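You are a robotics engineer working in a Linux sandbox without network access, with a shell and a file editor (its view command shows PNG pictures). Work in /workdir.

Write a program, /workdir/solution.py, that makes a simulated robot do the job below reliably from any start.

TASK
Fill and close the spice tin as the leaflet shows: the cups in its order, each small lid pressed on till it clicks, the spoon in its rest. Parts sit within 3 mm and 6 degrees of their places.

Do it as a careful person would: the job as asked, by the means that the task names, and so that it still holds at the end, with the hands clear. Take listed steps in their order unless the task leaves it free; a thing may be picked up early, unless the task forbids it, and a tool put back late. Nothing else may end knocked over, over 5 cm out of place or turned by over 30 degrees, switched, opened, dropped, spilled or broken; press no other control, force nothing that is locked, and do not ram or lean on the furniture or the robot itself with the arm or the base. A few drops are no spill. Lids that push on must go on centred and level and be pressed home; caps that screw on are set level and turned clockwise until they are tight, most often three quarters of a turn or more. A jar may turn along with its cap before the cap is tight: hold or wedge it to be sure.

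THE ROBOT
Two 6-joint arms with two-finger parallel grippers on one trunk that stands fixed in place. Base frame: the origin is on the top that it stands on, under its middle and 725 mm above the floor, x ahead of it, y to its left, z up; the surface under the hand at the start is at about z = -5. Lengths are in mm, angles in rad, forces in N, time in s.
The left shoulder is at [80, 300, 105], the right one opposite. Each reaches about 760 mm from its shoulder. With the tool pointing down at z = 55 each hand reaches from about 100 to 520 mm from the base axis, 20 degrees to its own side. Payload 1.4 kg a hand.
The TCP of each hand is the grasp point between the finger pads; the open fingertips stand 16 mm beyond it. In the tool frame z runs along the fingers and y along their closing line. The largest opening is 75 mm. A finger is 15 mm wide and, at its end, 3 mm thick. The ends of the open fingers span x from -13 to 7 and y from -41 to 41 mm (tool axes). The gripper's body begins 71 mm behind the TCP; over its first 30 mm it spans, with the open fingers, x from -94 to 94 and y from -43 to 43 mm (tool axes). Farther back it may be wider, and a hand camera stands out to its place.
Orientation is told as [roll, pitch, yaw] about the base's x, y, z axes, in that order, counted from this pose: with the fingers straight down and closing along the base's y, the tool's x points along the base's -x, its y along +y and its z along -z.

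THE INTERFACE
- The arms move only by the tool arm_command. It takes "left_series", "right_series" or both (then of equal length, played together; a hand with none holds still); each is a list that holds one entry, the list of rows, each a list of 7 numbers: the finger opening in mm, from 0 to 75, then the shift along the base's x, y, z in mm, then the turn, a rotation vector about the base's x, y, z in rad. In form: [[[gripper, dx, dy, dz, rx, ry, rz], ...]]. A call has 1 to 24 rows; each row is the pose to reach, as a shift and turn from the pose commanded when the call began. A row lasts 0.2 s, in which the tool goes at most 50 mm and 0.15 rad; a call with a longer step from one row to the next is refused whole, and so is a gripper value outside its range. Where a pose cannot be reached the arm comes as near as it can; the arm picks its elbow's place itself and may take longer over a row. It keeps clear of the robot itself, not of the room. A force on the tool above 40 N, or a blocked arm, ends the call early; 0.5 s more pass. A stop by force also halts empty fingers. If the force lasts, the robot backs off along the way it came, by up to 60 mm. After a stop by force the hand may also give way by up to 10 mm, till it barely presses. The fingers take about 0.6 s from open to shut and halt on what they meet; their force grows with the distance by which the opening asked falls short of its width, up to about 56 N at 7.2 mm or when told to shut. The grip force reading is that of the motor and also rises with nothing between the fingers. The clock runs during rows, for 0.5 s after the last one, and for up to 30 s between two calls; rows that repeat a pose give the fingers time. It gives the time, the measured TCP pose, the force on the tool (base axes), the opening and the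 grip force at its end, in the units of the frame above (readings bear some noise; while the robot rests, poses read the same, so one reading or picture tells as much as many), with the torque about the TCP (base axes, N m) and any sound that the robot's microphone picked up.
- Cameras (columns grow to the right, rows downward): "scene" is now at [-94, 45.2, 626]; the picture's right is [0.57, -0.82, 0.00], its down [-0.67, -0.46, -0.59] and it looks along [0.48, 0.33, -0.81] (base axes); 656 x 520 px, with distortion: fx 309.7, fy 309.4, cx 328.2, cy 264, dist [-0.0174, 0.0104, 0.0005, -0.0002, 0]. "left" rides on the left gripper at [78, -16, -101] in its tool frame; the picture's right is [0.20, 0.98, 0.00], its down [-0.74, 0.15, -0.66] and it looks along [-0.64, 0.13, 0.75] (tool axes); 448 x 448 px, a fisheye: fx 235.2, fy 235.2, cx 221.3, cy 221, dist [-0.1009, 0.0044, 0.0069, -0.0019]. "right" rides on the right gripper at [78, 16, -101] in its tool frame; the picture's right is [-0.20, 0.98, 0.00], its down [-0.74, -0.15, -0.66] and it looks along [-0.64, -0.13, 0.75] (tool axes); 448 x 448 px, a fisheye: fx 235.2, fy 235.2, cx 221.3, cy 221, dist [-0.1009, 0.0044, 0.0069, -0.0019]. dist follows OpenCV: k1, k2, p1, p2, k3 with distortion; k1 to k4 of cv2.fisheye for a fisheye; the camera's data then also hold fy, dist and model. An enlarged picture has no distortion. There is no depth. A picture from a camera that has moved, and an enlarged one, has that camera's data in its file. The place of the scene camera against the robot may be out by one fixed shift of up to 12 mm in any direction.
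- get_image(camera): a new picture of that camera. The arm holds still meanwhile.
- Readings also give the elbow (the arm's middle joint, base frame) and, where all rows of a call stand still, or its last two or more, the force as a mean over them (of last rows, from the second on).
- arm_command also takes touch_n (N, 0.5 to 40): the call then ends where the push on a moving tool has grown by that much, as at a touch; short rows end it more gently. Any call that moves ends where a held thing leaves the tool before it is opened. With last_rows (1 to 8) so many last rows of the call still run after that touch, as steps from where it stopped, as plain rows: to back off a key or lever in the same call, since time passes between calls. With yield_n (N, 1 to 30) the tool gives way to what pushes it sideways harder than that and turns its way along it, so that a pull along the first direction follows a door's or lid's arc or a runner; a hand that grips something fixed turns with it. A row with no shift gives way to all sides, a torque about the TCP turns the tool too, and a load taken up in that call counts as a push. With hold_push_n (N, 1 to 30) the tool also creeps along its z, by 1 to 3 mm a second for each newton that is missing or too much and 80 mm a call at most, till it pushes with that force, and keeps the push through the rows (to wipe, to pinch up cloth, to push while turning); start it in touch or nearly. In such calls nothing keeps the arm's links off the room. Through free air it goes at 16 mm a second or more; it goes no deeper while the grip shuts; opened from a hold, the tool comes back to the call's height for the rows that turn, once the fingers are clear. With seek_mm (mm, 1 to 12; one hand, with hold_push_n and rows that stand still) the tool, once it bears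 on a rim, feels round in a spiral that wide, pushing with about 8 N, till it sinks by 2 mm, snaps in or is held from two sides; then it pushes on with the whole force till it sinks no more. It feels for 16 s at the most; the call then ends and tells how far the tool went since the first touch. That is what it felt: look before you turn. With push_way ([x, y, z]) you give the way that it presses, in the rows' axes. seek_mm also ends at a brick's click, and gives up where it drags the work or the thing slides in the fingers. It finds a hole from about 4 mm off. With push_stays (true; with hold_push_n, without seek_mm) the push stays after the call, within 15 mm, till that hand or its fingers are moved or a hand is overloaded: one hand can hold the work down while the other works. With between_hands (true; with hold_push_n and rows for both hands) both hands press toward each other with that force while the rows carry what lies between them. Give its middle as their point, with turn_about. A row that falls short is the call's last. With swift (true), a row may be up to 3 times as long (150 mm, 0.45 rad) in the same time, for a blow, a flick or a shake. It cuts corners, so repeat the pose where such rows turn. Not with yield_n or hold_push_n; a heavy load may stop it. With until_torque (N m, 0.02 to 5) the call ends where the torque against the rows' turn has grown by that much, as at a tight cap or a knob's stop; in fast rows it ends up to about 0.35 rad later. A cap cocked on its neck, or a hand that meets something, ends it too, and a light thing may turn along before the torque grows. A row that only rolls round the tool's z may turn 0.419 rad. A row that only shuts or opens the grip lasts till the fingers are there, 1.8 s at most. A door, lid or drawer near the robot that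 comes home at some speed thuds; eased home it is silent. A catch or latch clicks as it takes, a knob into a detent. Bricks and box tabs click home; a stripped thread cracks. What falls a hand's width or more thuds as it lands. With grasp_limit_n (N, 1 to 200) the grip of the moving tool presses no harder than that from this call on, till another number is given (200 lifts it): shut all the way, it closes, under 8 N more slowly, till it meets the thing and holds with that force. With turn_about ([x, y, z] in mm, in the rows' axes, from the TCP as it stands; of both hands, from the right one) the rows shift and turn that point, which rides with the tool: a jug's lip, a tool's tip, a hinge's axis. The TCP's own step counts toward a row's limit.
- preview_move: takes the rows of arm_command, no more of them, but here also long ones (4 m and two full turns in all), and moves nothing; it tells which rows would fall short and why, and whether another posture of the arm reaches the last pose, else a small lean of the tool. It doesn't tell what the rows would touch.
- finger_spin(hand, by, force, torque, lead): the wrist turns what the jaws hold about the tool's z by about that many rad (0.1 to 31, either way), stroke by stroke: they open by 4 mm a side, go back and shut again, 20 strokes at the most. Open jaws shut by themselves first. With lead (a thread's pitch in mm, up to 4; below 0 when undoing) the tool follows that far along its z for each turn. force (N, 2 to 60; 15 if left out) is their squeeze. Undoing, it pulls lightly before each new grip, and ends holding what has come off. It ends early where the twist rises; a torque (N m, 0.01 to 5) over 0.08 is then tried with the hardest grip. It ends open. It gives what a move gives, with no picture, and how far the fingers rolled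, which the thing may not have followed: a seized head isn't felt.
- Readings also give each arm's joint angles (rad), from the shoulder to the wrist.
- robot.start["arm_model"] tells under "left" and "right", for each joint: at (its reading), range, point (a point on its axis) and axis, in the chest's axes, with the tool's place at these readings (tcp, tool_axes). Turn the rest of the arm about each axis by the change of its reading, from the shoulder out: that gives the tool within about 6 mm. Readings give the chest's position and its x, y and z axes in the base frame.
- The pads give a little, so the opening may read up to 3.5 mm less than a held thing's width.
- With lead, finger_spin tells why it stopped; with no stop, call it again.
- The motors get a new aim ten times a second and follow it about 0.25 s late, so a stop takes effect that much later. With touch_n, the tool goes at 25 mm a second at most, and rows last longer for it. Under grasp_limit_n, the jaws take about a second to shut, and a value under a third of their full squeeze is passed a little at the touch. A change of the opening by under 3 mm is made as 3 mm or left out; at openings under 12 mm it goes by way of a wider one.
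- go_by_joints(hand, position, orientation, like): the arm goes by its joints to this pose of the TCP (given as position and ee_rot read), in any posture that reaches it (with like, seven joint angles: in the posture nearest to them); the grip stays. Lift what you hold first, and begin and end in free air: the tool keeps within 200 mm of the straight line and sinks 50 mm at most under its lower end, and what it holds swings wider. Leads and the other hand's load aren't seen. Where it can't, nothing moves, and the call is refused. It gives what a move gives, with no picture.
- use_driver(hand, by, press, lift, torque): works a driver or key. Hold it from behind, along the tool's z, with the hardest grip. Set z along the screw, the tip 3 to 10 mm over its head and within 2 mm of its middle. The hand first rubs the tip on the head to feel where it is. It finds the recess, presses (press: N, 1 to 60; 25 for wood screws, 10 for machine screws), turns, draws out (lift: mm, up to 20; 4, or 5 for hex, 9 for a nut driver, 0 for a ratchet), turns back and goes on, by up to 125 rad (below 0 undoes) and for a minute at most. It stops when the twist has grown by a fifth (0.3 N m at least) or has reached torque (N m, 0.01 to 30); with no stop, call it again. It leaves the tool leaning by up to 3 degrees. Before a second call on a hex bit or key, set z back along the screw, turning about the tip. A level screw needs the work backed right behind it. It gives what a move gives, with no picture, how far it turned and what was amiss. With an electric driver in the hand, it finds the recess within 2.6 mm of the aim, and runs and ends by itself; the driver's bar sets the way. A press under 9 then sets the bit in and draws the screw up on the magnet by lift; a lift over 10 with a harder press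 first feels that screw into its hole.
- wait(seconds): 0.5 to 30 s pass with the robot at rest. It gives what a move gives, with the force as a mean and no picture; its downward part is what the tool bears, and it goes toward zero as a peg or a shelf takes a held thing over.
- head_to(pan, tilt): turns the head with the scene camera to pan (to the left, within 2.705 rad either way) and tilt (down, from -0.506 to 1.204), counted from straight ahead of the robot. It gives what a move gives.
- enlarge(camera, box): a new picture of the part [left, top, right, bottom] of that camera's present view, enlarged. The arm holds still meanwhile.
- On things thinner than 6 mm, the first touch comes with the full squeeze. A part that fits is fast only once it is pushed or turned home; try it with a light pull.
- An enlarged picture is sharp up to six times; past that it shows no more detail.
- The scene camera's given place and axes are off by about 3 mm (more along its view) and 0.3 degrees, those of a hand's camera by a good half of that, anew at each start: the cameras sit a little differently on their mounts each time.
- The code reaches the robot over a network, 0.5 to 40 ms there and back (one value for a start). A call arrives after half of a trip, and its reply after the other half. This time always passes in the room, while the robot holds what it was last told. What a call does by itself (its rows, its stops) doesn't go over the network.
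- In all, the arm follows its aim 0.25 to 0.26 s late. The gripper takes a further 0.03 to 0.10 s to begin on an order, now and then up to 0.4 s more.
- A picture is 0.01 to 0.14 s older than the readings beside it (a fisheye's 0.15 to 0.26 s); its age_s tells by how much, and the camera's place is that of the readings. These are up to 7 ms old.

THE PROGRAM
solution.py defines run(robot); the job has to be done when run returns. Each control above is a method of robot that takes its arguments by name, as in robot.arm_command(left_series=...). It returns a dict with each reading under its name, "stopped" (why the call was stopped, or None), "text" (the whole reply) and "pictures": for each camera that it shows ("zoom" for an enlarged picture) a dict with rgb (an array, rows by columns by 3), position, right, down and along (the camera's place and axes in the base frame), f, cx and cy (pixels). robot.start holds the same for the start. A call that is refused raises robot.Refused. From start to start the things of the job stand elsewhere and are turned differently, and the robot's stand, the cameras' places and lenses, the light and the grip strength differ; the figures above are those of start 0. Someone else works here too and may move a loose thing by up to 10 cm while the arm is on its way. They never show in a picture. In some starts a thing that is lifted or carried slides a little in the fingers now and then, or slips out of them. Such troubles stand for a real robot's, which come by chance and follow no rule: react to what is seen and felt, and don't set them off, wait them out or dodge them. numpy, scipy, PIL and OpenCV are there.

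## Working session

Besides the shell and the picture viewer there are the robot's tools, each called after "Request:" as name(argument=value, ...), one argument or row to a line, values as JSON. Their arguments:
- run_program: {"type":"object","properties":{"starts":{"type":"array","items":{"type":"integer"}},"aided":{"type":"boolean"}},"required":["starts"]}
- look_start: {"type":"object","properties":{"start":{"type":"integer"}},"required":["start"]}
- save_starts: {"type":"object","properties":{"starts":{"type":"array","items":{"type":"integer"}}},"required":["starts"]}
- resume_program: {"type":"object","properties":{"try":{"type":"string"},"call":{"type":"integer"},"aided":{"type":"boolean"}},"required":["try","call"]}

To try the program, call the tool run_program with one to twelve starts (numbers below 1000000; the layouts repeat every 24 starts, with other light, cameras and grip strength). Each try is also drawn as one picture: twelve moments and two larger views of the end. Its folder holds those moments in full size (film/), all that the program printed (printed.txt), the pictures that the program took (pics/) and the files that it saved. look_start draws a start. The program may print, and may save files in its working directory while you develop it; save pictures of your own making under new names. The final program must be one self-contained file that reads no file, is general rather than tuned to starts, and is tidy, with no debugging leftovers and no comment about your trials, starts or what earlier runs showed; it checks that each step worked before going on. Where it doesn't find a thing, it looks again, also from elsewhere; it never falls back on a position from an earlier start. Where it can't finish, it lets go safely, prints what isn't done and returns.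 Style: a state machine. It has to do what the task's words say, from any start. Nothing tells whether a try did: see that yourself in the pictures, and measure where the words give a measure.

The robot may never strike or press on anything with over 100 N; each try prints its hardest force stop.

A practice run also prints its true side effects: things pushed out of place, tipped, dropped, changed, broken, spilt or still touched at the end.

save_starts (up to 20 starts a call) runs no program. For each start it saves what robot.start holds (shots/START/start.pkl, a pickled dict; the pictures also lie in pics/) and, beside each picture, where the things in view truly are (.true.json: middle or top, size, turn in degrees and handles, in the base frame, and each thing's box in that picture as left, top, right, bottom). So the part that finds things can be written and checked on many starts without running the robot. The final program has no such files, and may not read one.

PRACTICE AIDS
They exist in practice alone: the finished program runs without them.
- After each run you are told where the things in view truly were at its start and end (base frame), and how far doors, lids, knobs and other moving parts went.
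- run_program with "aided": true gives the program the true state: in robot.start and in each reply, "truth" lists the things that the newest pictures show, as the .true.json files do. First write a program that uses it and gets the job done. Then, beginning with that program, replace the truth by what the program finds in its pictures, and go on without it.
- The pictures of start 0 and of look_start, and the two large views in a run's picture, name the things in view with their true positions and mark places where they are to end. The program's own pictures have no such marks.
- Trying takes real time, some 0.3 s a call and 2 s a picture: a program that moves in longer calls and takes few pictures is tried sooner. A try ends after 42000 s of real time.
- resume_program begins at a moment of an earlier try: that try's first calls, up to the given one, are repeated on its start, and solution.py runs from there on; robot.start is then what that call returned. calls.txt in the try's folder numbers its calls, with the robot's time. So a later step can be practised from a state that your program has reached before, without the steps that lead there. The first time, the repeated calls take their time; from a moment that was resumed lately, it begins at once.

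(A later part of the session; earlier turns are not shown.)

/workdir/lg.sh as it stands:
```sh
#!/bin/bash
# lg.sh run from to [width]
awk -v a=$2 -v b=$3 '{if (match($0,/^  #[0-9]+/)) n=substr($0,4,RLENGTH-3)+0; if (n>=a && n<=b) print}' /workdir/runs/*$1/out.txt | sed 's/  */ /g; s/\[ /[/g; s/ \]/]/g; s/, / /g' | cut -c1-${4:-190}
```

```bash
cd /workdir; python3 dev/ev.py 031; ./lg.sh 031_start19 470 585 200
```

```text
== 031_start15 Not done: chilli cup, turmeric cup, rock salt cup, cumin cup
 snap [] maxF {'ALIGN': '13@330', 'SET_D': '13@293'} miss 4
 check 0.1/0.8/0 0.8/0.2/1
 slide:gap 10:3.6 4:4.5 7:4.6 7:4.8 4:4.5 4:4.1 4:4.3
   @145 ALIGN, chilli cup: something is in the way
   @182 ALIGN, chilli cup: something is in the way
   @219 ALIGN, chilli cup: something is in the way
   @256 ALIGN, chilli cup: something is in the way
   @294 SET_DOWN, chilli cup: it does not come down on its seat
   @331 ALIGN, chilli cup: something is in the way
 true 1.0 0.0 406.6 304.3 297.1 188.2 294.2 big 318.6 0 spoon (-50+705j) -270.0
== 031_start19 Not done: lid of the fennel cup, big lid, spoon
 snap [11, 11, 17, 11, 12, 12] maxF {'CARRY': '27@499', 'ALIGN': '18@501', 'PRESS': '17@331', 'PUT_B': '35@502'} miss 19
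 check 1.0/0.6/0 0.4/-0.3/0 0.6/-0.2/0 2.1/0.2/0 0.5/0.5/0 0.1/0.3/0 0.6/0.6/0 0.3/0.1/0 0.2/0.3/0 0.4/0.0/0 1.5/0.0/0 0.9/-0.4/0 0.5/-0.1/0
 slide:gap 4:3.4 0:2.8 7:4.7 4:3.1 10:4.3
   @501 ALIGN, lid of the fennel cup: something is in the way
   @503 PUT_BACK, lid of the fennel cup: something is in the way
   @524 PUT_BACK, lid of the fennel cup: something is in the way
   @545 PUT_BACK, lid of the fennel cup: something is in the way
   @564 CARRY, lid of the fennel cup: the tin is not where it was
 true 3.2 2.6 2.3 2.3 0.9 1.3 2.9 big 320.4 1 spoon (-39.4+706.2j) 90.0
== 031_start22 The tin is filled and closed.
 snap [15, 12, 15, 17, 17, 13, 9] maxF {'SET_D': '12@498', 'PRESS': '17@367'} miss 4
 check 0.7/0.4/0 0.2/0.5/0 1.8/1.0/0 0.9/0.8/0 0.2/0.3/0 0.6/0.3/0 0.4/0.6/0 0.8/-0.2/0 0.3/0.3/0 0.7/-0.4/0 0.5/0.1/0 1.1/-0.2/0 0.4/-0.0/0 0.3/-0.2/0 1.0/-0.1/0 0.6/0.4/0
 slide:gap 4:5.7 4:2.9 7:3.8 13:2.9 10:3.8 0:2.6
 true 1.0 1.1 1.0 0.8 0.9 1.0 0.2 big 1.0 1 spoon (-0+1.1j) -1.0
== 031_start34 Not done: cumin cup, fennel cup, lid of the salt cup, lid of
 snap [] maxF {} miss 5
 check 0.6/0.8/0 0.7/-0.1/0 0.3/1.3/1 0.2/0.6/0 0.4/0.2/0
 slide:gap 4:3.6 7:4.9 4:4.3
   @205 APPROACH, cumin cup: the arm does not get there
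   @210 APPROACH, cumin cup: the arm does not get there
   @215 APPROACH, cumin cup: the arm does not get there
   @220 APPROACH, cumin cup: the arm does not get there
   @225 APPROACH, cumin cup: the arm does not get there
 true 1.4 0.9 0.9 1.1 1.4 186.7 293.5 big 318.7 0 spoon (-50.2+703.8j) -270.0
 #470 R T:94 c0:75 c1:85 c2:77 c5:97 l0:96 l1:96 l2:96 l3:99 l4:98 l5:90 seat[0.3 0.3 -0. 0.1 -0.3 -0.2] hand[-0.1 0.1 -0.9 -0.2 -0.2 0.]
 #471 t602 3r g0 [1.5 0.2 1. 0.1 0.3 -0.2] p [408.7 -341.3 65.3] F [-2.2 -0.4 -1.1] o 11.7 
 #472 R T:95 c0:75 c1:88 c2:72 c5:96 l0:97 l1:97 l2:96 l3:97 l4:98 l5:90 c4:63 seat[0.3 0.3 0. 0.1 -0.1 -0.3] hand[-0. 0.1 -0.9 -0.1 -0.2 0.]
RELEASE lid of the cumin cup cpu117
 #473 t604 2r g24 [0. -0. 0. -0. 0. -0.] p [409.4 -341.4 65.2] F [-1.9 1.3 -1.0] o 23.7 
 #474 t606 9r g24 [0.3 0.2 48. 0. -0. 0.] p [409.8 -341.0 112.8] F [-0.2 -0.3 -1.0] o 23.7 
CHECK lid of the cumin cup cpu117
 #475 R T:89 c0:73 c1:73 c5:96 l0:96 l1:97 l2:98 l3:97 l4:97 B:89 l5:93 c2:61 c6:63 c4:57 seat[0.3 0.4 -0.1 0. 0. -0.3]
CHOOSE cpu118
SURVEY lid of the fennel cup cpu118
 #476 t610 15r g24 [-287.4 -254.4 27.3 -1.5 0.5 -57.6] p [120.9 -596.3 140.0] F [-0.9 -1.2 0.5] o 23.7 
 #477 S T:80 c0:71 c2:73 c5:92 l0:98 l1:99 l2:99 l3:98 l4:92 l5:99 B:92 c6:64 
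 #477 search 0.7s l6[428.4 281.9 44. -35.9]
 #478 S T:97 c4:70 l0:99 l2:100 B:94 
 #479 S T:79 c0:81 c2:73 c5:94 c6:73 l0:98 l1:100 l2:99 l3:99 l4:100 l5:99 l6:91 B:94 
 #480 S T:99 l0:97 B:96 
 #481 S B:94 
 #482 S T:74 c0:71 c5:92 c6:65 l1:99 l3:98 l5:97 l6:89 S:80 c2:55 
 #483 S S:73 
 #484 S T:71 c5:92 l1:99 l3:97 l6:89 S:80 c6:60 c2:55 
 #485 R 
 colours [38. 8. 16.] [26. 2. 4.] [78. 1. 7.] [66. 13. 53.] [73. 13. 15.] [61. -14. 35.] [37. 39. 28.] arm [0.1 0.3 0.1 2.9 -1.2 2.4 13.4 7.7 -7.8 -0.2 -0.9 -0. 0.2 0.3 0.] seat [-1. 0.1 3.6 0.2 -0. 0
CHOOSE cpu121
APPROACH lid of the fennel cup cpu121
 #486 t618 17r g40 [305.4 315.8 -31.1 2.8 0.5 76.5] p [427.0 -280.7 110.0] F [3.9 0.1 1.1] o 39.8 
 #487 R T:89 c0:71 c5:95 c6:65 l0:97 l1:94 l2:98 l3:95 l4:98 l5:94 B:95 l6:94 c1:59 c4:69 hand[0.8 4.2 -46. 0.5 -0.8 -0.]
 plan lean 8 tip [-1.2 -0. 10.1] open 40 yaw -1 skew 0
CHOOSE cpu122
APPROACH lid of the fennel cup cpu122
 #488 t623 9r g40 [6.1 -2.5 -10.6 1.3 2.8 -30.] p [434.3 -282.0 100.2] F [1.0 0.6 0.3] o 39.8 
 #489 R T:85 c0:65 c2:77 c5:87 l0:94 l1:88 l2:94 l3:99 l4:90 l5:93 l6:90 B:81 c1:63 c6:64 c4:56 c3:73 hand[-1.9 2. -36.9 0.3 0.2 0.5]
 plan lean 4 tip [-1.4 -0. 9.8] open 40 yaw 28 skew 0
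GRASP lid of the fennel cup cpu124
 #490 t625 5r g40 [-0.7 -1.9 -33. -0.1 0.3 -0.5] p [433.9 -283.8 66.4] F [-1.8 0.0 -0.7] o 39.8 
 #491 R T:94 c0:66 c1:68 c2:85 c4:68 c5:91 c6:72 l0:91 l1:91 l2:97 l3:94 l4:87 l5:91 l6:87 B:86 hand[-0.3 -0.1 -3.4 -0. -0.4 0.1]
 #492 t626 3r g40 [-0.1 0.2 -2.8 -0.1 -0.4 -0.1] p [433.5 -284.0 62.9] F [1.1 0.4 -0.5] o 39.8 
 #493 R T:94 c0:65 c1:69 c2:80 c4:67 c5:91 c6:74 l0:93 l1:97 l2:99 l3:95 l4:87 l5:87 l6:86 B:86 hand[0.1 -0.3 0.5 0.1 -0.1 -0.2]
 #494 t629 3r g0 [0. -0. 0. -0. 0. -0.] p [434.4 -284.6 63.9] F [2.1 0.4 1.0] o 11.8 
 #495 t630 5r g0 [0.1 0. 12. 0. -0. 0.] p [434.4 -284.5 73.4] F [-0.6 -0.2 -1.8] o 11.8 
 #496 R T:92 c1:66 c5:91 c6:73 l1:94 l2:92 l3:97 l5:90 l6:76 c0:63 seat[59.3 -7.4 8.9 0.1 0.2 -13.3] hand[-0.8 0. -0.9 0. -0.3 -0.]
CARRY lid of the fennel cup cpu125
 #497 t634 12r g0 [-52.8 -7.3 36.2 -1.2 0.6 31.7] p [379.9 -292.8 110.5] F [2.1 -0.1 -0.3] o 11.8 
 #498 R T:82 l1:89 l3:95 l5:94 B:91 l6:76 c5:59 c0:59 seat[3.8 1.7 45.8 0. 0. 0.8] hand[-0.8 0.1 -1. -0.2 -0.5 0.]
 #499 t636 7r g0 [1.3 2.4 -30.9 0. -0. 0.8] p [380.4 -290.5 91.6] F [0.8 0.0 27.3] o 11.8 
 #500 R T:58 l3:80 l6:82 l5:81 l1:84 c5:62 seat[8. -2. 30.1 -0.7 -0.2 -1.2] hand[-0.2 0.2 -0.4 -0.1 0.2 0.]
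 aim cost 0.0 yaw 3 slide 0 gap 13.3 own 138 margin 0.37
ALIGN lid of the fennel cup cpu126
 #501 t638 5r g0 [-8.1 -1.7 -21. -0.6 0.2 -1.2] p [380.8 -289.3 92.1] F [-1.8 -1.0 17.8] o 12.4 ['stopped in row 3 (right hand): the force on the tool passed its limit at 58 N (the reading']
ALIGN lid of the fennel cup: something is in the way
RECOVER lid of the fennel cup cpu126
PUT_BACK lid of the fennel cup cpu126
 #502 t642 16r g0 [53.4 6.9 -19.7 1.8 2.4 -31.9] p [429.7 -282.3 82.4] F [4.3 -1.7 34.5] o 12.4 
 #503 t643 6r g0 [4.4 -0.6 -19.1 -1.1 -0.7 -0.2] p [434.3 -283.4 87.1] F [-0.4 -0.6 10.3] o 12.4 ['stopped in row 3 (right hand): the force on the tool passed its limit at 43 N (the reading']
PUT_BACK lid of the fennel cup: something is in the way
RECOVER lid of the fennel cup cpu126
PUT_BACK lid of the fennel cup cpu126
 #504 t645 7r g0 [-0.2 0.5 -23.8 -0.9 1. -0.3] p [434.9 -283.2 63.5] F [2.6 -0.6 15.1] o 12.3 
 #505 t648 2r g24 [0. -0. 0. -0. 0. -0.] p [435.4 -283.5 65.5] F [0.3 -0.3 -0.4] o 24.3 
 #506 t650 9r g24 [0.3 0.2 48. 0. -0. 0.] p [430.0 -281.3 104.5] F [-0.2 -0.4 -1.2] o 24.3 
SEEK lid of the fennel cup cpu126
 #507 R T:86 c3:80 l1:95 l2:71 l3:98 B:83 l6:87 c5:91 l5:95 c1:65 l0:98 c6:59 l4:64 c4:62 hand[1.4 -1. -40.3 -1.1 -1.4 0.2]
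 #508 S T:73 c2:67 c5:89 c6:60 l0:97 l1:99 l2:88 l3:97 l4:72 l5:100 l6:93 c0:63 c4:67 c3:61 hand[1.9 -0.9 -41.2 -0.9 -1.7 -0.2]
CHOOSE cpu128
APPROACH lid of the fennel cup cpu128
 #509 t657 17r g40 [7.2 -3.5 -4. -3.5 4.4 90.1] p [436.7 -285.1 101.9] F [1.0 -0.2 0.5] o 40.4 
 #510 R T:89 c5:91 l0:95 l1:89 l2:88 l3:91 l5:94 l6:87 l4:91 c3:63 hand[2. -0.4 -38.2 0.2 -0.2 -0.4]
 plan lean 0 tip [-1.6 0. 9.5] open 40 yaw -61 skew 0
 stopover [342.4 98.2 0. 0. 0. -36.]
GRASP lid of the fennel cup cpu130
 #511 t659 5r g40 [0.3 1.8 -34.2 0.1 -0.2 0.4] p [436.4 -282.1 67.5] F [-1.4 -0.3 0.2] o 40.4 
 #512 R T:93 c3:64 c5:86 l0:99 l1:96 l2:91 l3:92 l4:90 l5:94 l6:92 c6:60 hand[-0.7 1.2 -3.7 -0.1 -0.3 -0.]
 #513 t661 3r g40 [0.7 -1.3 -3.2 0.3 -0. 0.] p [437.5 -283.9 64.3] F [0.6 1.4 0.4] o 40.4 
 #514 R T:93 c5:88 l0:97 l1:92 l2:92 l3:90 l4:93 l5:95 l6:94 c4:61 c6:61 hand[-1.2 0.4 -0.6 -0.2 0.1 0.1]
 #515 t663 3r g40 [-0.2 -1.2 -0.1 -0. 0.2 -0.1] p [438.0 -285.1 64.7] F [-3.3 -0.3 -0.8] o 40.4 
 #516 R T:93 c5:89 l0:99 l1:90 l2:92 l3:92 l4:91 l5:97 l6:89 c4:59 c2:56 c6:60 c3:65 hand[-0.4 -0.9 -1. 0.1 0. -0.1]
 #517 t664 3r g40 [-1. 0.1 -0.5 -0. -0. 0.1] p [436.7 -285.6 63.3] F [2.4 1.0 0.2] o 40.4 
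 #518 R T:93 c5:88 l0:99 l1:90 l2:90 l3:89 l4:88 l5:96 l6:89 c4:61 hand[1.1 0.1 0.6 0.3 -0.2 -0.1]
 #519 t666 3r g40 [0.6 1. 1.1 0.1 -0.4 0.1] p [437.5 -285.3 64.4] F [-0.7 -1.1 -1.9] o 40.4 
 #520 t668 3r g0 [0. -0. 0. -0. 0. -0.] p [437.5 -284.5 64.7] F [-0.3 -0.2 0.6] o 11.8 
 #521 t670 5r g0 [0.1 0. 12. 0. -0. 0.] p [437.8 -284.3 75.3] F [2.6 0.7 -1.2] o 11.8 
 #522 R T:92 c5:87 l0:97 l2:89 l3:90 l5:97 l6:83 seat[63.3 -6.7 10.6 0.1 0.1 29.3] hand[0.4 0. -0.3 -0.1 0.5 0.]
PUT_BACK lid of the fennel cup cpu132
 #523 t674 19r g0 [-96.9 196.2 -34.4 3. 0.1 -25.3] p [339.9 -89.0 54.8] F [1.8 1.6 27.0] o 11.8 
 #524 t676 7r g0 [1.4 -0.2 -25. -0.4 0.4 -0.3] p [339.4 -89.6 53.6] F [-1.4 -1.7 16.0] o 12.4 ['stopped in row 4 (right hand): the force on the tool passed its limit at 56 N (the reading']
PUT_BACK lid of the fennel cup: something is in the way
RECOVER lid of the fennel cup cpu132
PUT_BACK lid of the fennel cup cpu132
 #525 t680 19r g0 [98.2 -195.1 19.9 -3.6 0.2 25.1] p [435.9 -284.5 65.7] F [0.8 -0.6 -0.7] o 12.4 
 #526 t681 3r g0 [1.7 -0.3 -2.2 0.6 -0.3 0.2] p [437.8 -284.9 63.9] F [0.4 1.0 -0.9] o 12.4 
 #527 t682 2r g24 [0. -0. 0. -0. 0. -0.] p [437.7 -284.6 63.8] F [-0.2 0.1 0.6] o 24.4 
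 #528 t685 9r g24 [0.3 0.1 48. 0. -0. 0.] p [439.7 -285.0 111.2] F [-1.3 -0.1 -1.1] o 24.4 
SEEK lid of the fennel cup cpu132
 #529 R T:87 c3:76 c5:89 l0:95 l1:92 l2:87 l3:89 l4:80 l5:99 l6:89 MISS c1 hand[-1.3 -1.4 -46.9 -0.2 1. 0.1]
 #530 S T:75 c0:72 c2:74 c5:94 l0:97 l1:99 l2:97 l3:98 l4:91 l5:99 l6:92 c6:62 c4:63 c3:60 hand[-1.2 -1.5 -47.2 -0.1 0.8 0.1]
CHOOSE cpu133
APPROACH lid of the fennel cup cpu133
 #531 t689 5r g40 [-1.6 0.3 -11.3 -0.7 0.4 -0.1] p [437.4 -284.0 100.8] F [1.6 0.3 1.5] o 40.4 
 #532 R T:89 c3:73 c5:89 l0:98 l1:91 l2:88 l3:94 l4:81 l5:97 l6:88 hand[1.1 0.2 -36.8 0. 0.3 0.1]
 plan lean 0 tip [-1.6 0. 9.5] open 40 yaw -61 skew 0
 stopover [371.8 138.6 0. 0. 0. -36.]
GRASP lid of the fennel cup cpu135
 #533 t691 5r g40 [0.5 1. -32.8 -0.2 0.1 -0.1] p [437.9 -282.9 69.2] F [-0.2 -0.1 0.2] o 40.4 
 #534 R T:93 c5:89 l0:99 l1:96 l2:96 l3:90 l4:85 l5:95 l6:90 c3:66 hand[-0.3 0.2 -5.5 0. -0.1 -0.3]
 #535 t693 3r g40 [-0. -0.3 -5. 0. -0. 0.3] p [436.9 -283.2 62.1] F [-3.4 -0.9 -1.6] o 40.4 
 #536 R T:93 c5:89 c6:67 l0:96 l1:93 l2:94 l3:91 l4:82 l5:94 l6:91 c4:60 hand[0.6 1.2 2. -0.1 -0.1 0.]
 #537 t694 3r g40 [1.3 -0.1 2.5 0.2 0.1 0.] p [439.1 -283.6 65.8] F [-1.0 -0.1 0.5] o 40.4 
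 #538 R T:92 c5:88 l0:99 l1:89 l2:94 l3:93 l4:84 l5:93 l6:87 c4:57 c6:62 c3:62 hand[-1. -0.9 -2. -0.4 0. -0.]
 #539 t696 3r g40 [-1.3 -0.5 -1.5 0.2 0.3 0.] p [437.8 -284.6 64.4] F [-2.0 -0.8 -0.2] o 40.4 
 #540 R T:92 c3:70 c5:88 l0:98 l1:91 l2:91 l3:90 l4:86 l5:95 l6:90 c6:59 hand[-0.1 0.2 -0.5 0. -0.3 -0.]
 #541 t698 3r g0 [0. -0. 0. -0. 0. -0.] p [437.7 -284.5 63.6] F [-1.8 0.0 -0.4] o 12.0 
 #542 t700 5r g0 [0.1 0. 12. 0. -0. 0.] p [438.4 -283.9 74.5] F [-1.4 0.3 -1.5] o 12.0 
 #543 R T:90 c5:88 l0:94 l2:87 l3:87 l5:97 l6:88 l4:63 MISS c1 seat[63.6 -7.5 10.9 0.3 0.4 29.1] hand[0.4 0.1 0.6 0.1 0.1 -0.]
PUT_BACK lid of the fennel cup cpu138
 #544 t705 18r g0 [-65.5 154.3 -33.2 0.3 -0.3 34.6] p [370.9 -131.4 53.2] F [-2.9 3.4 25.0] o 12.2 
 #545 t706 7r g0 [2.3 1.9 -22.8 0.1 0.4 0.] p [370.8 -132.1 54.9] F [-1.4 0.6 15.8] o 12.4 ['stopped in row 4 (right hand): the force on the tool passed its limit at 52 N (the reading']
PUT_BACK lid of the fennel cup: something is in the way
RECOVER lid of the fennel cup cpu138
PUT_BACK lid of the fennel cup cpu138
 #546 t710 18r g0 [67.3 -152.5 17.8 0.9 0.7 -34.7] p [438.0 -285.2 65.6] F [1.0 0.1 -0.5] o 12.3 
 #547 t711 3r g0 [0.1 0.6 -3. -0.3 -0.3 -0.2] p [437.3 -284.6 62.5] F [0.3 0.1 0.1] o 12.3 
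 #548 t712 2r g24 [0. -0. 0. -0. 0. -0.] p [437.3 -284.5 62.5] F [0.0 0.4 0.0] o 24.3 
 #549 t715 9r g24 [0.3 0.1 48. 0. -0. 0.] p [438.9 -283.4 110.9] F [-1.9 0.5 -0.6] o 24.3 
SEEK lid of the fennel cup cpu138
 #550 R T:89 c3:78 c5:90 l0:96 l1:86 l2:85 l3:94 l4:68 l5:99 l6:90 c6:58 MISS c1 hand[-0.6 -1.2 -46.5 0.6 0.8 -0.2]
 #551 S T:74 c0:72 c2:77 c5:93 c6:70 l0:96 l1:99 l2:99 l3:97 l4:78 l5:99 l6:89 c1:55 c4:63 c3:57 hand[-0.5 -1.2 -46.9 0.7 0.5 -0.2]
CHOOSE cpu139
APPROACH lid of the fennel cup cpu139
 #552 t719 5r g40 [-1.6 0.8 -10.8 -0.8 -0.3 0.2] p [435.6 -282.0 100.0] F [2.7 0.1 0.2] o 40.4 
 #553 R T:89 c3:74 c5:92 l0:96 l1:92 l2:85 l3:94 l4:72 l5:96 l6:89 c2:62 hand[0.9 2. -35.9 0.4 -0.1 -0.1]
 plan lean 0 tip [-1.6 0. 9.5] open 40 yaw -61 skew 0
GRASP lid of the fennel cup cpu141
 #554 t721 5r g40 [1.7 -0.2 -31.8 -0.1 -0.4 0.1] p [436.9 -281.8 69.6] F [-0.7 -0.1 0.0] o 40.4 
 #555 R T:93 c5:87 l0:99 l1:91 l2:89 l3:96 l4:71 l5:95 l6:90 c4:58 c2:55 c6:62 c3:56 hand[-0.4 0.7 -5.7 -0.6 0. 0.1]
 #556 t723 3r g40 [0.5 -0.8 -5.3 0.2 0.5 -0.1] p [437.1 -284.0 64.3] F [-0.5 0.3 1.5] o 40.4 
 #557 R T:92 c5:89 l0:97 l1:93 l2:92 l3:88 l4:79 l5:96 l6:90 c4:59 c1:61 c2:58 c6:57 c3:62 hand[-0.1 0.3 -0.6 -0.2 -0.1 0.1]
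 #558 t726 3r g0 [0. -0. 0. -0. 0. -0.] p [437.6 -283.8 63.4] F [0.1 0.8 0.4] o 12.0 
 #559 t727 5r g0 [0.1 0. 12. 0. -0. 0.] p [438.5 -284.1 74.4] F [0.4 0.3 -1.6] o 12.0 
 #560 R T:92 c5:88 l0:98 l2:85 l3:91 l5:95 l6:85 l4:66 MISS c1 seat[63.8 -8. 10.5 0.2 0. 29.2] hand[0.1 0.2 0.7 -0.2 0.1 -0.]
CARRY lid of the fennel cup cpu142
 #561 t730 9r g0 [-57.4 -7.1 34.9 -0.3 0.2 9.2] p [380.5 -291.1 108.8] F [2.4 0.0 -0.2] o 12.0 
 #562 R T:81 c3:68 l0:95 l1:97 l2:85 l5:93 l6:81 c5:62 c0:57 MISS l4 seat[4.8 0.8 45.2 0.1 0.2 0.6] hand[-0.1 -0. 0.7 0.1 -0. -0.]
 #563 t733 7r g0 [0.6 1.5 -30.2 0.1 -0.2 0.6] p [378.8 -291.3 90.7] F [-0.7 3.9 25.3] o 12.0 
 #564 R l6:88 MISS T l5 l0 l2 l4 seat[3.5 1.3 28.2 0. -1.1 -0.4] hand[-0.4 -0.1 1.8 0.4 -1.1 0.]
CARRY lid of the fennel cup: the tin is not where it was
 aim cost 0.2 yaw -71 slide 0 gap 99.0 own 183 margin 0.30
RECOVER lid of the fennel cup cpu144
PUT_BACK lid of the fennel cup cpu144
 #565 t737 14r g0 [59. 9. -19. 0.5 0.7 -9.7] p [430.9 -292.5 68.1] F [1.3 -1.7 11.6] o 12.0 
 #566 t738 5r g0 [7. 9.7 -6.7 2.3 -1.9 0.1] p [430.8 -291.3 67.1] F [0.0 -4.2 18.7] o 12.0 
 #567 t739 2r g24 [0. -0. 0. -0. 0. -0.] p [436.2 -285.3 60.0] F [-1.6 -3.6 4.8] o 24.0 
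 #568 t742 9r g24 [0.3 0.1 48. 0. -0. 0.] p [448.4 -272.6 102.2] F [-1.4 -0.1 -1.6] o 24.0 
SEEK lid of the fennel cup cpu144
 #569 R MISS l6 hand[-15.7 -4. -37.5 -0. 2.3 0.1]
 #569 search 1.0s T[444.1 269.4 -0.4 -36.6] c0[419.7 324.4 4. -16.4] c1[408.9 221.8 3.9 26.2] c2[444.5 268.8 4. 3.6] c3[503.3 262.9 5.1 -13.1] c4[480.5 317.3 4.3 68.1] c5[382.1 277.4 4. 14.3] c6[468.1
 #570 S T:77 c0:80 c5:93 l0:94 l3:95 l5:99 l1:97 l2:94 c4:60 MISS l4 
SURVEY lid of the fennel cup cpu146
 #571 t749 23r g24 [-323.5 -324.3 38. -0.5 -10.6 -136.] p [124.8 -595.4 139.7] F [0.1 -1.1 0.5] o 24.0 
 #572 S T:78 c0:76 c5:93 l0:91 l1:98 l2:96 l3:98 l5:99 B:92 MISS l4 
 #572 search 0.7s l6[469.6 313. 44.6 -46.1]
 #573 S T:97 l0:100 l2:94 l6:92 B:94 hand[-184.5 -391.6 -37.5 -11.2 5.2 -145.7]
 #574 S T:80 c0:82 c5:95 l0:99 l1:95 l2:92 l3:99 l5:99 l6:94 B:95 MISS l4 hand[-184. -392.3 -38.5 -11.1 5.1 -145.7]
 #575 S T:98 l0:98 l6:96 B:96 hand[-183.8 -392.6 -39. -11.1 5. -145.5]
 #576 S B:94 hand[-183.8 -392.6 -39. -11.1 5. -145.5]
 #577 S T:74 c0:69 c5:92 l1:96 l3:99 l5:98 S:82 c1:56 MISS l4 hand[-183.8 -392.6 -39. -11.1 5. -145.5]
 #578 S S:71 hand[-183.8 -392.6 -39. -11.1 5. -145.5]
 #579 S T:69 c5:92 l1:97 l3:99 S:82 MISS l4 hand[-183.8 -392.6 -39. -11.1 5. -145.5]
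 #580 R hand[-184.1 -392.7 -39. -11.1 5.2 -145.5]
 colours [38. 8. 16.] [26. 2. 4.] [78. 1. 7.] [66. 13. 53.] [73. 13. 15.] [61. -14. 35.] [37. 39. 28.] arm [-0. 0.3 0.1 2.9 -1.2 2.4 11.9 6.7 -7.8 -0.2 -0.9 -0. 0.3 0.4 -0.] seat [-1.1 0.1 3.6 0.2 -0.
CHOOSE cpu149
APPROACH lid of the fennel cup cpu149
 #581 t758 18r g40 [345.7 281.4 -30.4 1.5 2.3 95.8] p [469.6 -313.9 110.4] F [-3.6 0.1 -0.9] o 40.0 
 #582 R T:91 c5:93 l0:96 l1:89 l2:92 l3:97 l5:89 B:91 l6:96 MISS l4 c1 c6 hand[0.3 8.3 -46.7 -0. -0.8 -0.3]
 plan lean 8 tip [-1.2 0. 10.1] open 40 yaw -21 skew 0
CHOOSE cpu150
WITHDRAW lid of the fennel cup cpu150
 #583 t762 18r g40 [-345.9 -282.6 29.2 -1.4 -1.9 -95.7] p [126.5 -597.5 138.4] F [0.6 -2.2 1.6] o 40.0 
 colours [38. 8. 16.] [26. 2. 4.] [78. 1. 7.] [66. 13. 53.] [73. 13. 15.] [61. -14. 35.] [37. 39. 28.] arm [-0. 0.3 0.1 2.9 -1.2 2.4 11.6 6.4 -7.8 -0.2 -0.9 0. 0.3 0.4 -0.] seat [-1.1 0.1 3.6 0.2 -0. 
Not done: lid of the fennel cup big lid spoon
```

```bash
cd /workdir; ./lg.sh 031_start19 0 50 260; grep -n "MISS\|search\|stopover\|plan lean" runs/031_start19/out.txt | sed 's/  */ /g' | cut -c1-150 | sed -n 8,60p
```

```text
ORIENT salt cup cpu0
 mat [460. 260. 0. 0. 0. -36.] -1
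SURVEY salt cup cpu1
 #3 t6 15r g75 [-20.1 -50.8 -0.8 -5.3 -7.3 -74.7] p [138.0 -589.5 130.0] F [0.0 0.6 -1.0] o 75.0 
 #4 S 
 #4 search 4.6s T[439. 286.9 -0. -36.8] c0[341.2 168.4 0. -36.] c1[272.3 220. 0. -36.] l0[608.9 558.5 0. -36.] l1[558.3 491. 0. -36.] l2[501.9 533. 0. -36.] l3[451.4 465.5 0. -36.] B[704.5 463. -0. -36.5]
 #5 S T:94 l0:99 l1:99 l2:99 l3:99 B:95 
 #5 search 1.3s l4[506.8 424.1 0. -36.]
 #6 S T:79 l0:99 l1:99 l2:99 l3:99 l4:94 B:93 
 #6 search 1.2s l5[551.3 601. 0. -36.] l6[601.8 668.5 0. -36.]
 #7 S T:96 l0:99 l1:99 l2:99 l3:99 l4:96 l5:99 l6:96 B:96 
 #8 S l0:98 l1:98 l2:96 l5:99 l6:96 B:94 
 #9 S T:69 c0:95 c1:97 
 #9 search 1.3s c2[169.9 85.5 0. -36.] c3[220.4 152.9 0. -36.] c4[289.3 101.4 0. -36.] c5[238.9 34. 0. -36.] S[225.5 -60.9 0. -37.5]
 #10 S c0:83 c1:94 c2:91 c3:94 c4:93 c5:92 S:76 
 #10 search 0.5s c6[119.3 18.7 0. -36.]
 #11 S T:72 c0:95 c1:96 c2:96 c3:96 c4:96 c5:94 c6:100 S:81 
 #12 R 
 #13 t23 18r g75 [406.7 289.5 0.5 -7.3 -8.8 74.3] p [543.9 -301.0 132.4] F [-3.1 0.3 -1.9] o 75.0 
 #14 R T:89 l4:97 B:89 
 #15 t27 17r g75 [-39.1 -158.5 -23.4 -1. -4. -92.3] p [506.0 -458.3 107.9] F [-3.9 1.4 -1.6] o 75.0 
 #16 R l0:100 l1:100 l2:100 l3:100 l4:100 l5:72 
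 #17 t31 15r g75 [9.4 -48.2 2.4 -3.1 3.3 70.] p [514.0 -507.7 109.0] F [3.3 -1.1 1.6] o 75.0 
 #18 R l0:98 l1:100 l2:99 l5:99 l6:90 B:86 
 #19 t35 16r g75 [11.9 71.6 0.1 -0.9 -2.1 78.9] p [526.9 -436.0 110.0] F [-2.6 0.9 -1.0] o 75.0 
 #20 R T:77 l1:98 l4:96 B:92 
 #21 t38 12r g75 [-72.3 166.3 42.6 -4.3 12.1 -50.1] p [454.2 -269.4 153.6] F [-0.2 0.2 -0.2] o 75.0 
 #22 R T:91 l0:96 l1:97 l4:93 B:89 
 #23 t41 10r g75 [-164. 59.6 -21.1 -2. 9.6 15.5] p [289.4 -209.0 130.7] F [-0.9 -0.2 -0.2] o 75.0 
 #24 R T:81 c0:90 c1:93 c3:92 c4:88 l1:87 l4:85 
 #25 t45 14r g75 [-53.7 69.2 -15.6 2.8 -3.7 65.3] p [236.0 -140.7 115.1] F [0.5 -0.5 0.1] o 75.0 
 #26 R c0:91 c1:92 c2:75 c3:83 c4:90 c5:80 c6:71 S:80 
 #27 t48 14r g75 [-41.8 92.9 16.9 11.4 -4. -64.3] p [194.3 -47.8 133.8] F [0.4 -0.3 0.4] o 75.0 
 #28 R c0:96 c1:95 c2:93 c3:95 c4:91 c5:92 c6:97 S:77 
 colours [50. 10. 19.] [32. 3. 4.] [96. 2. 6.] [71. 11. 61.] [81. 11. 14.] [65. -14. 37.] [46. 46. 30.] arm [-0. 0.3 0.1 2.8 -1.2 2.3 13.5 6.3 -6.5 -0.2 -0.8 0. 0.2 0.1 -0.] seat [-1.8 -0.3 2.6 0.2 0. -0.]
CHOOSE cpu16
APPROACH salt cup cpu16
 #29 t52 11r g75 [-29.1 -21. -62.1 -6.4 8.7 20.6] p [165.8 -68.9 70.9] F [-0.5 0.6 0.5] o 75.0 
 #30 R c0:99 c2:89 c3:93 c5:92 c6:93 hand[-3. 0.3 -35.4 0. 0.2 -0.2]
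 plan lean 4 tip [1.4 -0. 14.3] open 75.0 yaw -41 skew 0
GRASP salt cup cpu16
 #31 t54 5r g75 [-0.4 -0.4 -31.6 -0.2 0.2 0.2] p [165.3 -70.3 39.7] F [-0.4 -0.4 0.3] o 75.0 
 #32 R c0:100 c2:95 c3:94 c5:85 c6:97 hand[0.4 -0.4 -4.2 -0. 0.2 0.1]
 #33 t55 3r g75 [0.3 0.8 -3.8 -0.1 0.2 -0.1] p [165.3 -69.5 35.9] F [-0.8 -1.4 -0.5] o 75.0 
 #34 R c0:100 c2:93 c3:94 c5:85 c6:97 hand[0.2 -0.2 -0.6 -0.3 -0.3 0.1]
 #35 t58 5r g0 [0. -0. 0. -0. 0. -0.] p [166.1 -68.2 35.8] F [-0.6 -0.5 -0.2] o 57.4 
 #36 t59 5r g0 [0.1 -0. 12. -0. -0. -0.] p [166.0 -67.4 46.3] F [0.1 -0.3 -1.9] o 57.4 
 #37 R c0:100 c3:93 c5:92 c6:93 c2:94 seat[-267.9 -202.8 7. 0.1 0.3 0.8] hand[-1.2 -0.4 0.3 -0.1 -0.3 0.]
CARRY salt cup cpu17
 #38 t64 18r g0 [271.8 -216.9 65.1 -1.8 -0.7 -39.3] p [437.6 -285.0 112.2] F [-2.0 -1.3 -1.8] o 57.4 
 #39 R T:88 l0:80 l1:92 l2:100 l3:99 l4:92 B:78 c2:86 seat[1.3 1.4 74.8 0.3 -0.6 0.2] hand[-1.1 -0.3 0.3 -0.1 -0.4 0.]
 #40 t66 7r g0 [-1.2 1.2 -30.9 0.3 0.6 0.2] p [436.8 -284.5 81.9] F [0.1 0.4 -0.3] o 57.4 
 #41 R T:91 l0:72 l1:92 l3:99 l4:89 c2:89 seat[0. 0.7 44.9 0.1 0.2 0.2] hand[-1.1 -0.3 0.4 -0.1 -0.4 0.]
 aim cost 0.0 yaw -2 slide 0 gap 25.4 own 197 margin 0.25
ALIGN salt cup cpu17
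 #42 t68 4r g0 [-0.1 0.6 -6.8 0.1 -0.2 0.2] p [436.7 -283.8 74.5] F [1.2 -0.9 -0.5] o 57.4 
 #43 R T:93 l0:74 l1:90 l3:98 l4:78 c2:91 seat[0.1 -0.2 37.5 -0.2 0.1 -0.1] hand[-1.1 -0.3 0.4 -0.1 -0.4 0.]
 #44 t70 6r g0 [-0.3 -0.2 -25.5 -0.2 -0.1 -0.1] p [436.8 -283.5 49.0] F [0.2 0.2 -0.3] o 57.4 
 #45 R T:88 l0:90 l1:80 c2:87 seat[0.3 -0.8 12.2 -0.2 -0. -0.2] hand[-1.1 -0.3 0.4 -0.1 -0.4 0.]
 #46 t71 3r g0 [-0.3 -0.7 -0.2 -0.2 0. -0.3] p [435.2 -284.0 47.2] F [1.4 -0.6 -0.5] o 57.4 
 #47 R T:83 l1:79 c2:88 seat[-1.4 -0.7 10.3 -0.4 0.1 -0.2] hand[-1.1 -0.3 0.4 -0.1 -0.4 0.]
 #48 t72 3r g0 [1.3 -0.6 1.7 -0.3 -0.1 -0.2] p [436.5 -284.4 49.5] F [-1.6 -0.2 -1.4] o 57.4 
 #49 R T:84 l0:75 l1:81 c2:88 seat[0.4 0.5 12.4 0.2 -0.3 0.1] hand[-1.1 -0.3 0.4 -0.1 -0.3 0.]
SET_DOWN salt cup cpu18
 #50 t74 5r g0 [-0.3 0.3 -13.7 0.2 0.3 0.1] p [437.0 -285.3 37.6] F [-0.9 0.2 0.3] o 57.4 
93: #69 R T:76 c0:98 c1:85 MISS c2 seat[ 0. 1.1 37.8 0.1 0.3 0.2] hand[ 0.7 -0.2 0.1 -0.1 -0.6 0. ]
115: plan lean 32 tip [ 1.5 -0. 24.3] open 75.0 yaw -137 skew 0
150: #111 R T:86 c0:93 c3:95 c4:87 c5:93 l1:68 MISS l0 hand[-19. -0.1 -33.1 0.4 0.7 0.4]
151: plan lean 32 tip [ 1.5 -0. 24.3] open 75.0 yaw -12 skew 0
189: #142 R T:85 c1:97 c2:88 c6:91 l0:71 l1:69 B:88 l5:59 c3:87 MISS l6 seat[ 1.9 -0.9 0.2 -0. -0. -0. ]
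194: plan lean 32 tip [ 1.5 0. 24.3] open 75.0 yaw -36 skew 0
207: #155 R T:83 c2:87 c3:90 B:88 l0:59 c4:90 MISS l6 l5 seat[-3.8 -5. 44.9 -0.1 -0. 0. ] hand[ 0.2 -0.1 0.8 -0. -0. 0. ]
227: #170 R T:85 c1:85 c2:87 c3:87 c6:99 l1:77 l2:69 B:89 c4:84 MISS l5 l0 seat[ 0.4 -0.3 0.5 -0.3 0.2 -0. ]
232: #172 search 1.1s l0[605.2 558. 0.1 -36.1]
235: #174 search 1.4s l5[549. 600.1 0.1 -36.3] l6[599.4 667.6 0.2 -35.9]
248: plan lean 0 tip [ 1.4 0. 24. ] open 75.0 yaw -66 skew 0
287: plan lean 8 tip [-4.6 0. 24.6] open 75.0 yaw -56 skew 0
323: plan lean 8 tip [-1.2 0. 10.1] open 40 yaw 28 skew 0
360: plan lean 8 tip [-1.2 0. 10.1] open 40 yaw 24 skew 0
408: plan lean 20 tip [-0.6 -0. 11. ] open 40 yaw 19 skew 0
456: plan lean 12 tip [-1. -0. 10.4] open 40 yaw 29 skew 0
503: plan lean 32 tip [ 0.1 0. 11.8] open 40 yaw 23 skew 0
504: stopover [342.4 98.2 0. 0. 0. -36. ]
531: plan lean 8 tip [-1.2 0. 10.1] open 40 yaw -36 skew 0
577: plan lean 28 tip [-0.1 0. 11.6] open 40 yaw 33 skew 0
578: stopover [342.4 98.2 0. 0. 0. -36. ]
600: plan lean 8 tip [-1.2 0. 10.1] open 40 yaw -36 skew 0
613: #457 R T:94 c0:86 c1:79 c2:68 c5:95 c6:78 l0:96 l1:97 l2:93 l3:97 l4:97 l5:85 MISS l6 seat[ 1.6 -4.6 15.9 -0.1 -0.3 -0. ] hand[ 0. 0.2 -0.9 -0.1 
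642: #477 search 0.7s l6[428.4 281.9 44. -35.9]
656: plan lean 8 tip [-1.2 -0. 10.1] open 40 yaw -1 skew 0
661: plan lean 4 tip [-1.4 -0. 9.8] open 40 yaw 28 skew 0
696: plan lean 0 tip [-1.6 0. 9.5] open 40 yaw -61 skew 0
697: stopover [342.4 98.2 0. 0. 0. -36. ]
722: #529 R T:87 c3:76 c5:89 l0:95 l1:92 l2:87 l3:89 l4:80 l5:99 l6:89 MISS c1 hand[ -1.3 -1.4 -46.9 -0.2 1. 0.1]
728: plan lean 0 tip [-1.6 0. 9.5] open 40 yaw -61 skew 0
729: stopover [371.8 138.6 0. 0. 0. -36. ]
741: #543 R T:90 c5:88 l0:94 l2:87 l3:87 l5:97 l6:88 l4:63 MISS c1 seat[63.6 -7.5 10.9 0.3 0.4 29.1] hand[ 0.4 0.1 0.6 0.1 0.1 -0. ]
753: #550 R T:89 c3:78 c5:90 l0:96 l1:86 l2:85 l3:94 l4:68 l5:99 l6:90 c6:58 MISS c1 hand[ -0.6 -1.2 -46.5 0.6 0.8 -0.2]
759: plan lean 0 tip [-1.6 0. 9.5] open 40 yaw -61 skew 0
767: #560 R T:92 c5:88 l0:98 l2:85 l3:91 l5:95 l6:85 l4:66 MISS c1 seat[63.8 -8. 10.5 0.2 0. 29.2] hand[ 0.1 0.2 0.7 -0.2 0.1 -0. ]
770: #562 R T:81 c3:68 l0:95 l1:97 l2:85 l5:93 l6:81 c5:62 c0:57 MISS l4 seat[ 4.8 0.8 45.2 0.1 0.2 0.6] hand[-0.1 -0. 0.7 0.1 -0. -0. ]
772: #564 R l6:88 MISS T l5 l0 l2 l4 seat[ 3.5 1.3 28.2 0. -1.1 -0.4] hand[-0.4 -0.1 1.8 0.4 -1.1 0. ]
782: #569 R MISS l6 hand[-15.7 -4. -37.5 -0. 2.3 0.1]
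783: #569 search 1.0s T[444.1 269.4 -0.4 -36.6] c0[419.7 324.4 4. -16.4] c1[408.9 221.8 3.9 26.2] c2[444.5 268.8 4. 3.6] c3[503.3 262.9 5.1 -13.1] c4[
784: #570 S T:77 c0:80 c5:93 l0:94 l3:95 l5:99 l1:97 l2:94 c4:60 MISS l4 
787: #572 S T:78 c0:76 c5:93 l0:91 l1:98 l2:96 l3:98 l5:99 B:92 MISS l4 
788: #572 search 0.7s l6[469.6 313. 44.6 -46.1]
790: #574 S T:80 c0:82 c5:95 l0:99 l1:95 l2:92 l3:99 l5:99 l6:94 B:95 MISS l4 hand[-184. -392.3 -38.5 -11.1 5.1 -145.7]
793: #577 S T:74 c0:69 c5:92 l1:96 l3:99 l5:98 S:82 c1:56 MISS l4 hand[-183.8 -392.6 -39. -11.1 5. -145.5]
795: #579 S T:69 c5:92 l1:97 l3:99 S:82 MISS l4 hand[-183.8 -392.6 -39. -11.1 5. -145.5]
801: #582 R T:91 c5:93 l0:96 l1:89 l2:92 l3:97 l5:89 B:91 l6:96 MISS l4 c1 c6 hand[ 0.3 8.3 -46.7 -0. -0.8 -0.3]
802: plan lean 8 tip [-1.2 0. 10.1] open 40 yaw -21 skew 0
```

```bash
cd /workdir/dev; python3 rep.py 3 560 031_start19:142a 170a 457a 477a 031_start34:202r 031_start15:145a 2>&1 | tail -1;  python3 rep.py 3 560 031_start19:142a 170a 457a 477a 031_start34:202r 031_start15:144a 2>&1 | tail -1; cd ..; ./lg.sh 031_start34 188 212 260; grep -A22 '^#205 ' runs/031_start34/texts.txt | grep -v '^right\|^chest' | cut -c1-300; ./lg.sh 031_start15 126 146 200
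```

```text
FileNotFoundError: [Errno 2] No such file or directory: '/workdir/runs/031_start15/obs/144.pkl'
 #188 t285 2r g62 [0. 0. 0. 0. 0. 0.] p [-245.1 617.4 70.4] F [-0.6 -0.2 -0.3] o 61.9 
 #189 t287 9r g62 [1.3 -0.7 48.2 0. 0. -0.] p [-243.6 617.6 119.0] F [0.3 0.1 -0.9] o 61.9 
CHECK rock salt cup cpu46
 #190 L T:82 c2:92 c5:89 c6:99 B:86 l3:57 l5:56 l2:61 c3:84 MISS l0 seat[0.2 0.4 0.2 -0.3 0. -0.1]
CHOOSE cpu47
SURVEY cumin cup cpu47
 #191 t291 15r g62 [374.5 -12.3 27.1 -26.5 3. 2.1] p [131.3 605.8 145.7] F [1.1 1.1 1.1] o 61.9 
 #192 S T:80 c0:91 c1:95 c2:75 c3:83 c5:92 c6:91 l0:99 l1:100 l2:99 l4:97 l5:100 B:91 hand[-286.5 269. -50.1 11.1 -27. 26.9]
 #193 S T:95 c3:90 c5:95 l0:99 l1:100 l2:99 l3:99 l4:99 l5:100 B:91 hand[-286.6 269.1 -50.1 11.1 -27. 26.9]
 #194 S T:89 c2:87 c3:89 c5:92 c6:98 l0:100 l1:100 l2:99 l3:100 l4:97 l5:99 B:93 hand[-286.7 269.1 -50.1 11.1 -27. 26.9]
 #194 search 1.0s l6[-147.9 963.4 -0. -175.9]
 #195 S l0:100 l1:100 l2:99 l3:99 l4:99 l5:100 l6:99 B:93 hand[-286.7 269.1 -50.1 11.1 -27. 26.9]
 #196 S l0:100 l2:99 l3:99 l5:100 l6:99 B:90 hand[-286.7 269.1 -50.1 11.1 -27. 26.9]
 #197 S T:71 c0:90 c1:95 c2:68 c4:95 c5:75 c6:90 hand[-286.7 269.1 -50.1 11.1 -27. 26.9]
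 #198 S T:82 c0:83 c1:93 c2:73 c4:97 c5:69 c6:82 S:93 hand[-286.7 269.1 -50.1 11.1 -27. 27.]
 #199 S T:79 c1:92 c4:93 S:92 hand[-286.7 269.1 -50.1 11.1 -27. 27.]
 #200 L l5:77 MISS l6 hand[-287.9 268.3 -49.7 11.3 -26.8 27.1]
 colours [30. 3. 8.] [48. 11. 22.] [74. -0. 11.] [70. 11. 19.] [62. -14. 39.] [71. 12. 65.] [46. 45. 36.] arm [0. 0.3 0.7 2.9 0.5 -2.5 12.3 0.7 -10.9 -0.1 -0.7 -0. 0.3 0.6 0.6] seat [1.9 0.5 0.3 0.1 0. 0.1]
CHOOSE cpu52
APPROACH cumin cup cpu52
 #201 t310 23r g62 [-339.5 -190.9 -46.5 33.2 24.4 110.6] p [-206.2 414.3 100.5] F [0.7 0.0 1.4] o 61.9 
 #202 L T:80 c4:91 c6:92 MISS c1 hand[-24.3 -1.1 -28.7 0.2 -0.2 -0.2]
 plan lean 44 tip [-0.4 -0. 27.1] open 62 yaw -171 skew 0
SEEK cumin cup cpu60
 #203 L T:82 c4:92 c6:92 
 #203 search 1.2s c1[-131.5 405. -0.4 -176.1]
 #204 S T:76 c0:79 c1:88 c3:72 c4:95 c5:85 c6:91 MISS c2 hand[-71.5 7.5 16. -0.5 -0.3 -0.7]
CHOOSE cpu62
APPROACH cumin cup cpu62
 #205 t322 22r g75 [53.9 0.4 14.8 -52.9 -23.8 -121.1] p [-204.6 414.1 118.2] F [0.7 0.2 -0.6] o 74.8 
APPROACH cumin cup: the arm does not get there
 plan lean 0 tip [1.4 -0. 24.] open 75.0 yaw -176 skew 0
RECOVER cumin cup cpu70
 #206 t322 2r g75 [0. 0. 0. 0. 0. 0.] p [-204.6 414.1 118.3] F [2.2 0.2 -0.8] o 74.8 
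 #207 t324 4r g75 [-0. 0. -0. 0. 0. 0.] p [-204.6 414.1 118.3] F [-0.3 0.9 -0.4] o 74.8 
SEEK cumin cup cpu70
 #208 L T:84 c0:83 c2:84 c4:92 c5:82 c6:82 
 #208 search 1.3s c1[-131.4 405. -0. -176.9]
 #209 S T:71 c0:94 c1:93 c4:95 c5:85 c6:91 c2:64 hand[-73.3 2.9 -5.8 -45.6 23.7 -119.1]
CHOOSE cpu72
APPROACH cumin cup cpu72
 #210 t335 22r g75 [51.8 1.2 -20. -51.4 -20.6 -116.8] p [-202.5 416.8 117.1] F [0.7 -0.3 -0.8] o 74.8 
APPROACH cumin cup: the arm does not get there
 plan lean 0 tip [1.4 -0. 24.] open 75.0 yaw -179 skew 0
RECOVER cumin cup cpu81
 #211 t336 2r g75 [0. 0. 0. 0. 0. 0.] p [-202.5 416.7 117.1] F [0.0 -0.8 -0.4] o 74.8 
 #212 t337 4r g75 [-0. 0. -0. 0. 0. 0.] p [-202.5 416.7 117.1] F [1.3 -0.7 -1.7] o 74.8 
SEEK cumin cup cpu81
#205 arm_command {'left_series': [[[75.0, 0.1401135023185418, -0.058399240084327175, 5.497360821842676, 3.182851459436469e-05, 3.0173643870784872e-05, 1.3660482902241528e-07], [75.0, 0.420340506955597, -0.1751977202530952, 16.49208246552803, 9.548555854093655e-05, 9.052094560302249e-05, 4.0981455042
time_s: 321.6
left_position: [-204.6, 414.1, 118.2]
left_ee_rot: [-0.113, -0.789, -2.965]
left_ft_force: [0.7, 0.2, -0.6]
left_moment: [-0.02, 0.02, 0.03]
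left_opening: 74.8
left_grip_force: 0.1
left_joint angles: [-2.581, -0.435, 0.0, 2.334, 0.536, 1.97, 0.539]
left_elbow: [136.8, 251.9, 345.0]
left hand out of reach, approached as far as the arm can: row 5 (row 5: joint 1 at its end (1 is at the shoulder); short by 2.0 mm and 0.105 rad)
left joints allow a turn about the tool's z of: [2.793, 0.0]
head pan, tilt: [1.735, 0.909]
 #126 t153 5r g0 [0. 0. 0. 0. 0. 0.] p [-218.8 283.2 48.0] F [-0.2 -0.7 -0.8] o 57.4 
 #127 t155 5r g0 [0.3 0. 12. 0. -0. -0.] p [-217.3 282.6 58.0] F [0.2 0.3 -1.0] o 57.4 
 #128 L T:100 c0:76 c2:93 c3:76 c4:86 S:66 c6:96 seat[145.6 -376.1 5.4 -0.5 0. 144.7] hand[-0.3 -0.1 -0.6 0.2 0.5 -0.2]
CARRY chilli cup cpu44
 #129 t160 22r g0 [314.2 -196.2 64.5 0.8 -0.6 124.] p [94.9 87.1 124.0] F [-0.2 -1.1 -1.5] o 57.4 
 #130 t165 22r g0 [321.4 508.4 -2.1 2.8 -1.2 154.9] p [415.0 593.9 121.3] F [-3.0 -1.6 -3.1] o 57.4 
 #131 t170 22r g0 [-777. 65.4 10.5 1.9 0.9 131.3] p [-358.6 660.8 132.5] F [-0.9 1.2 0.2] o 57.4 
 #132 t171 3r g0 [-0. 0. -0. 0. 0. 0.] p [-358.7 660.5 132.3] F [0.7 -0.4 -0.3] o 57.4 
 #133 L T:84 c1:88 c5:93 c6:90 seat[5.3 1. 75.8 -0.3 -0.1 -0.3] hand[-0.4 -0.1 -0.2 0.3 0.4 -0.2]
 #134 t173 7r g0 [-1.2 1.9 -31.7 0.3 0.1 0.2] p [-359.5 661.4 98.3] F [-1.9 3.2 0.2] o 57.4 
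 #135 L T:76 c1:93 c5:95 c6:92 seat[4.9 1.1 41.2 -0.6 -0.4 0.1] hand[-0.5 -0.2 -0.3 0.3 0.4 -0.3]
 aim cost 2.9 yaw -175 slide 4 gap 4.5 own 380 margin 0.25
ALIGN chilli cup cpu44
 #136 t174 3r g0 [-4.7 -1.4 -3.2 0.6 0.4 -0.1] p [-364.5 659.6 95.0] F [-3.1 2.9 0.4] o 57.4 
 #137 L T:82 c1:93 c5:91 c6:94 seat[1. 1.6 37.9 0.2 0.1 0.1] hand[-0.5 -0.1 -0.2 0.3 0.4 -0.2]
 #138 t176 3r g0 [-1. -1.5 0.1 -0.2 -0.1 -0.1] p [-365.4 658.1 95.2] F [-1.9 3.5 -0.1] o 57.4 
 #139 L T:83 c1:92 c5:94 c6:94 seat[0.2 -0.2 38.3 0.2 0.1 0.2] hand[-0.5 -0.1 -0.1 0.3 0.5 -0.3]
 #140 t178 6r g0 [-0.8 0.6 -26.2 -0.2 -0.1 -0.2] p [-366.5 658.8 73.0] F [-1.4 1.3 3.9] o 57.4 
 #141 L T:92 c1:84 c5:82 c6:91 seat[-1. -0. 16.7 0. -0.3 0.2] hand[-0.4 -0.1 -0.3 0.3 0.6 -0.3]
 #142 t179 3r g0 [1. 0.1 -4.7 -0. 0.3 -0.2] p [-365.6 660.9 71.0] F [-2.0 1.3 9.0] o 57.4 
 #143 L T:91 c1:77 c5:80 c6:88 seat[-1.3 1.7 16. 0.9 0. -0.2] hand[-0.3 -0.1 -0.5 0.3 0.6 -0.3]
 #144 t180 3r g0 [1.3 -1. -3.9 -0.9 -0. 0.2] p [-364.8 662.0 70.5] F [-2.0 0.8 11.7] o 57.4 
 #145 L T:90 c1:80 c5:80 c6:91 seat[-1.6 2. 16.2 0.9 0.3 -0.4] hand[-0.2 -0.1 -0.6 0.3 0.5 -0.3]
ALIGN chilli cup: something is in the way
RECOVER chilli cup cpu45
PUT_BACK chilli cup cpu45
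 #146 t185 22r g0 [597.9 99.6 75.2 -1.2 -0.4 -91.8] p [231.0 757.5 136.2] F [2.0 4.6 0.5] o 57.4 
```

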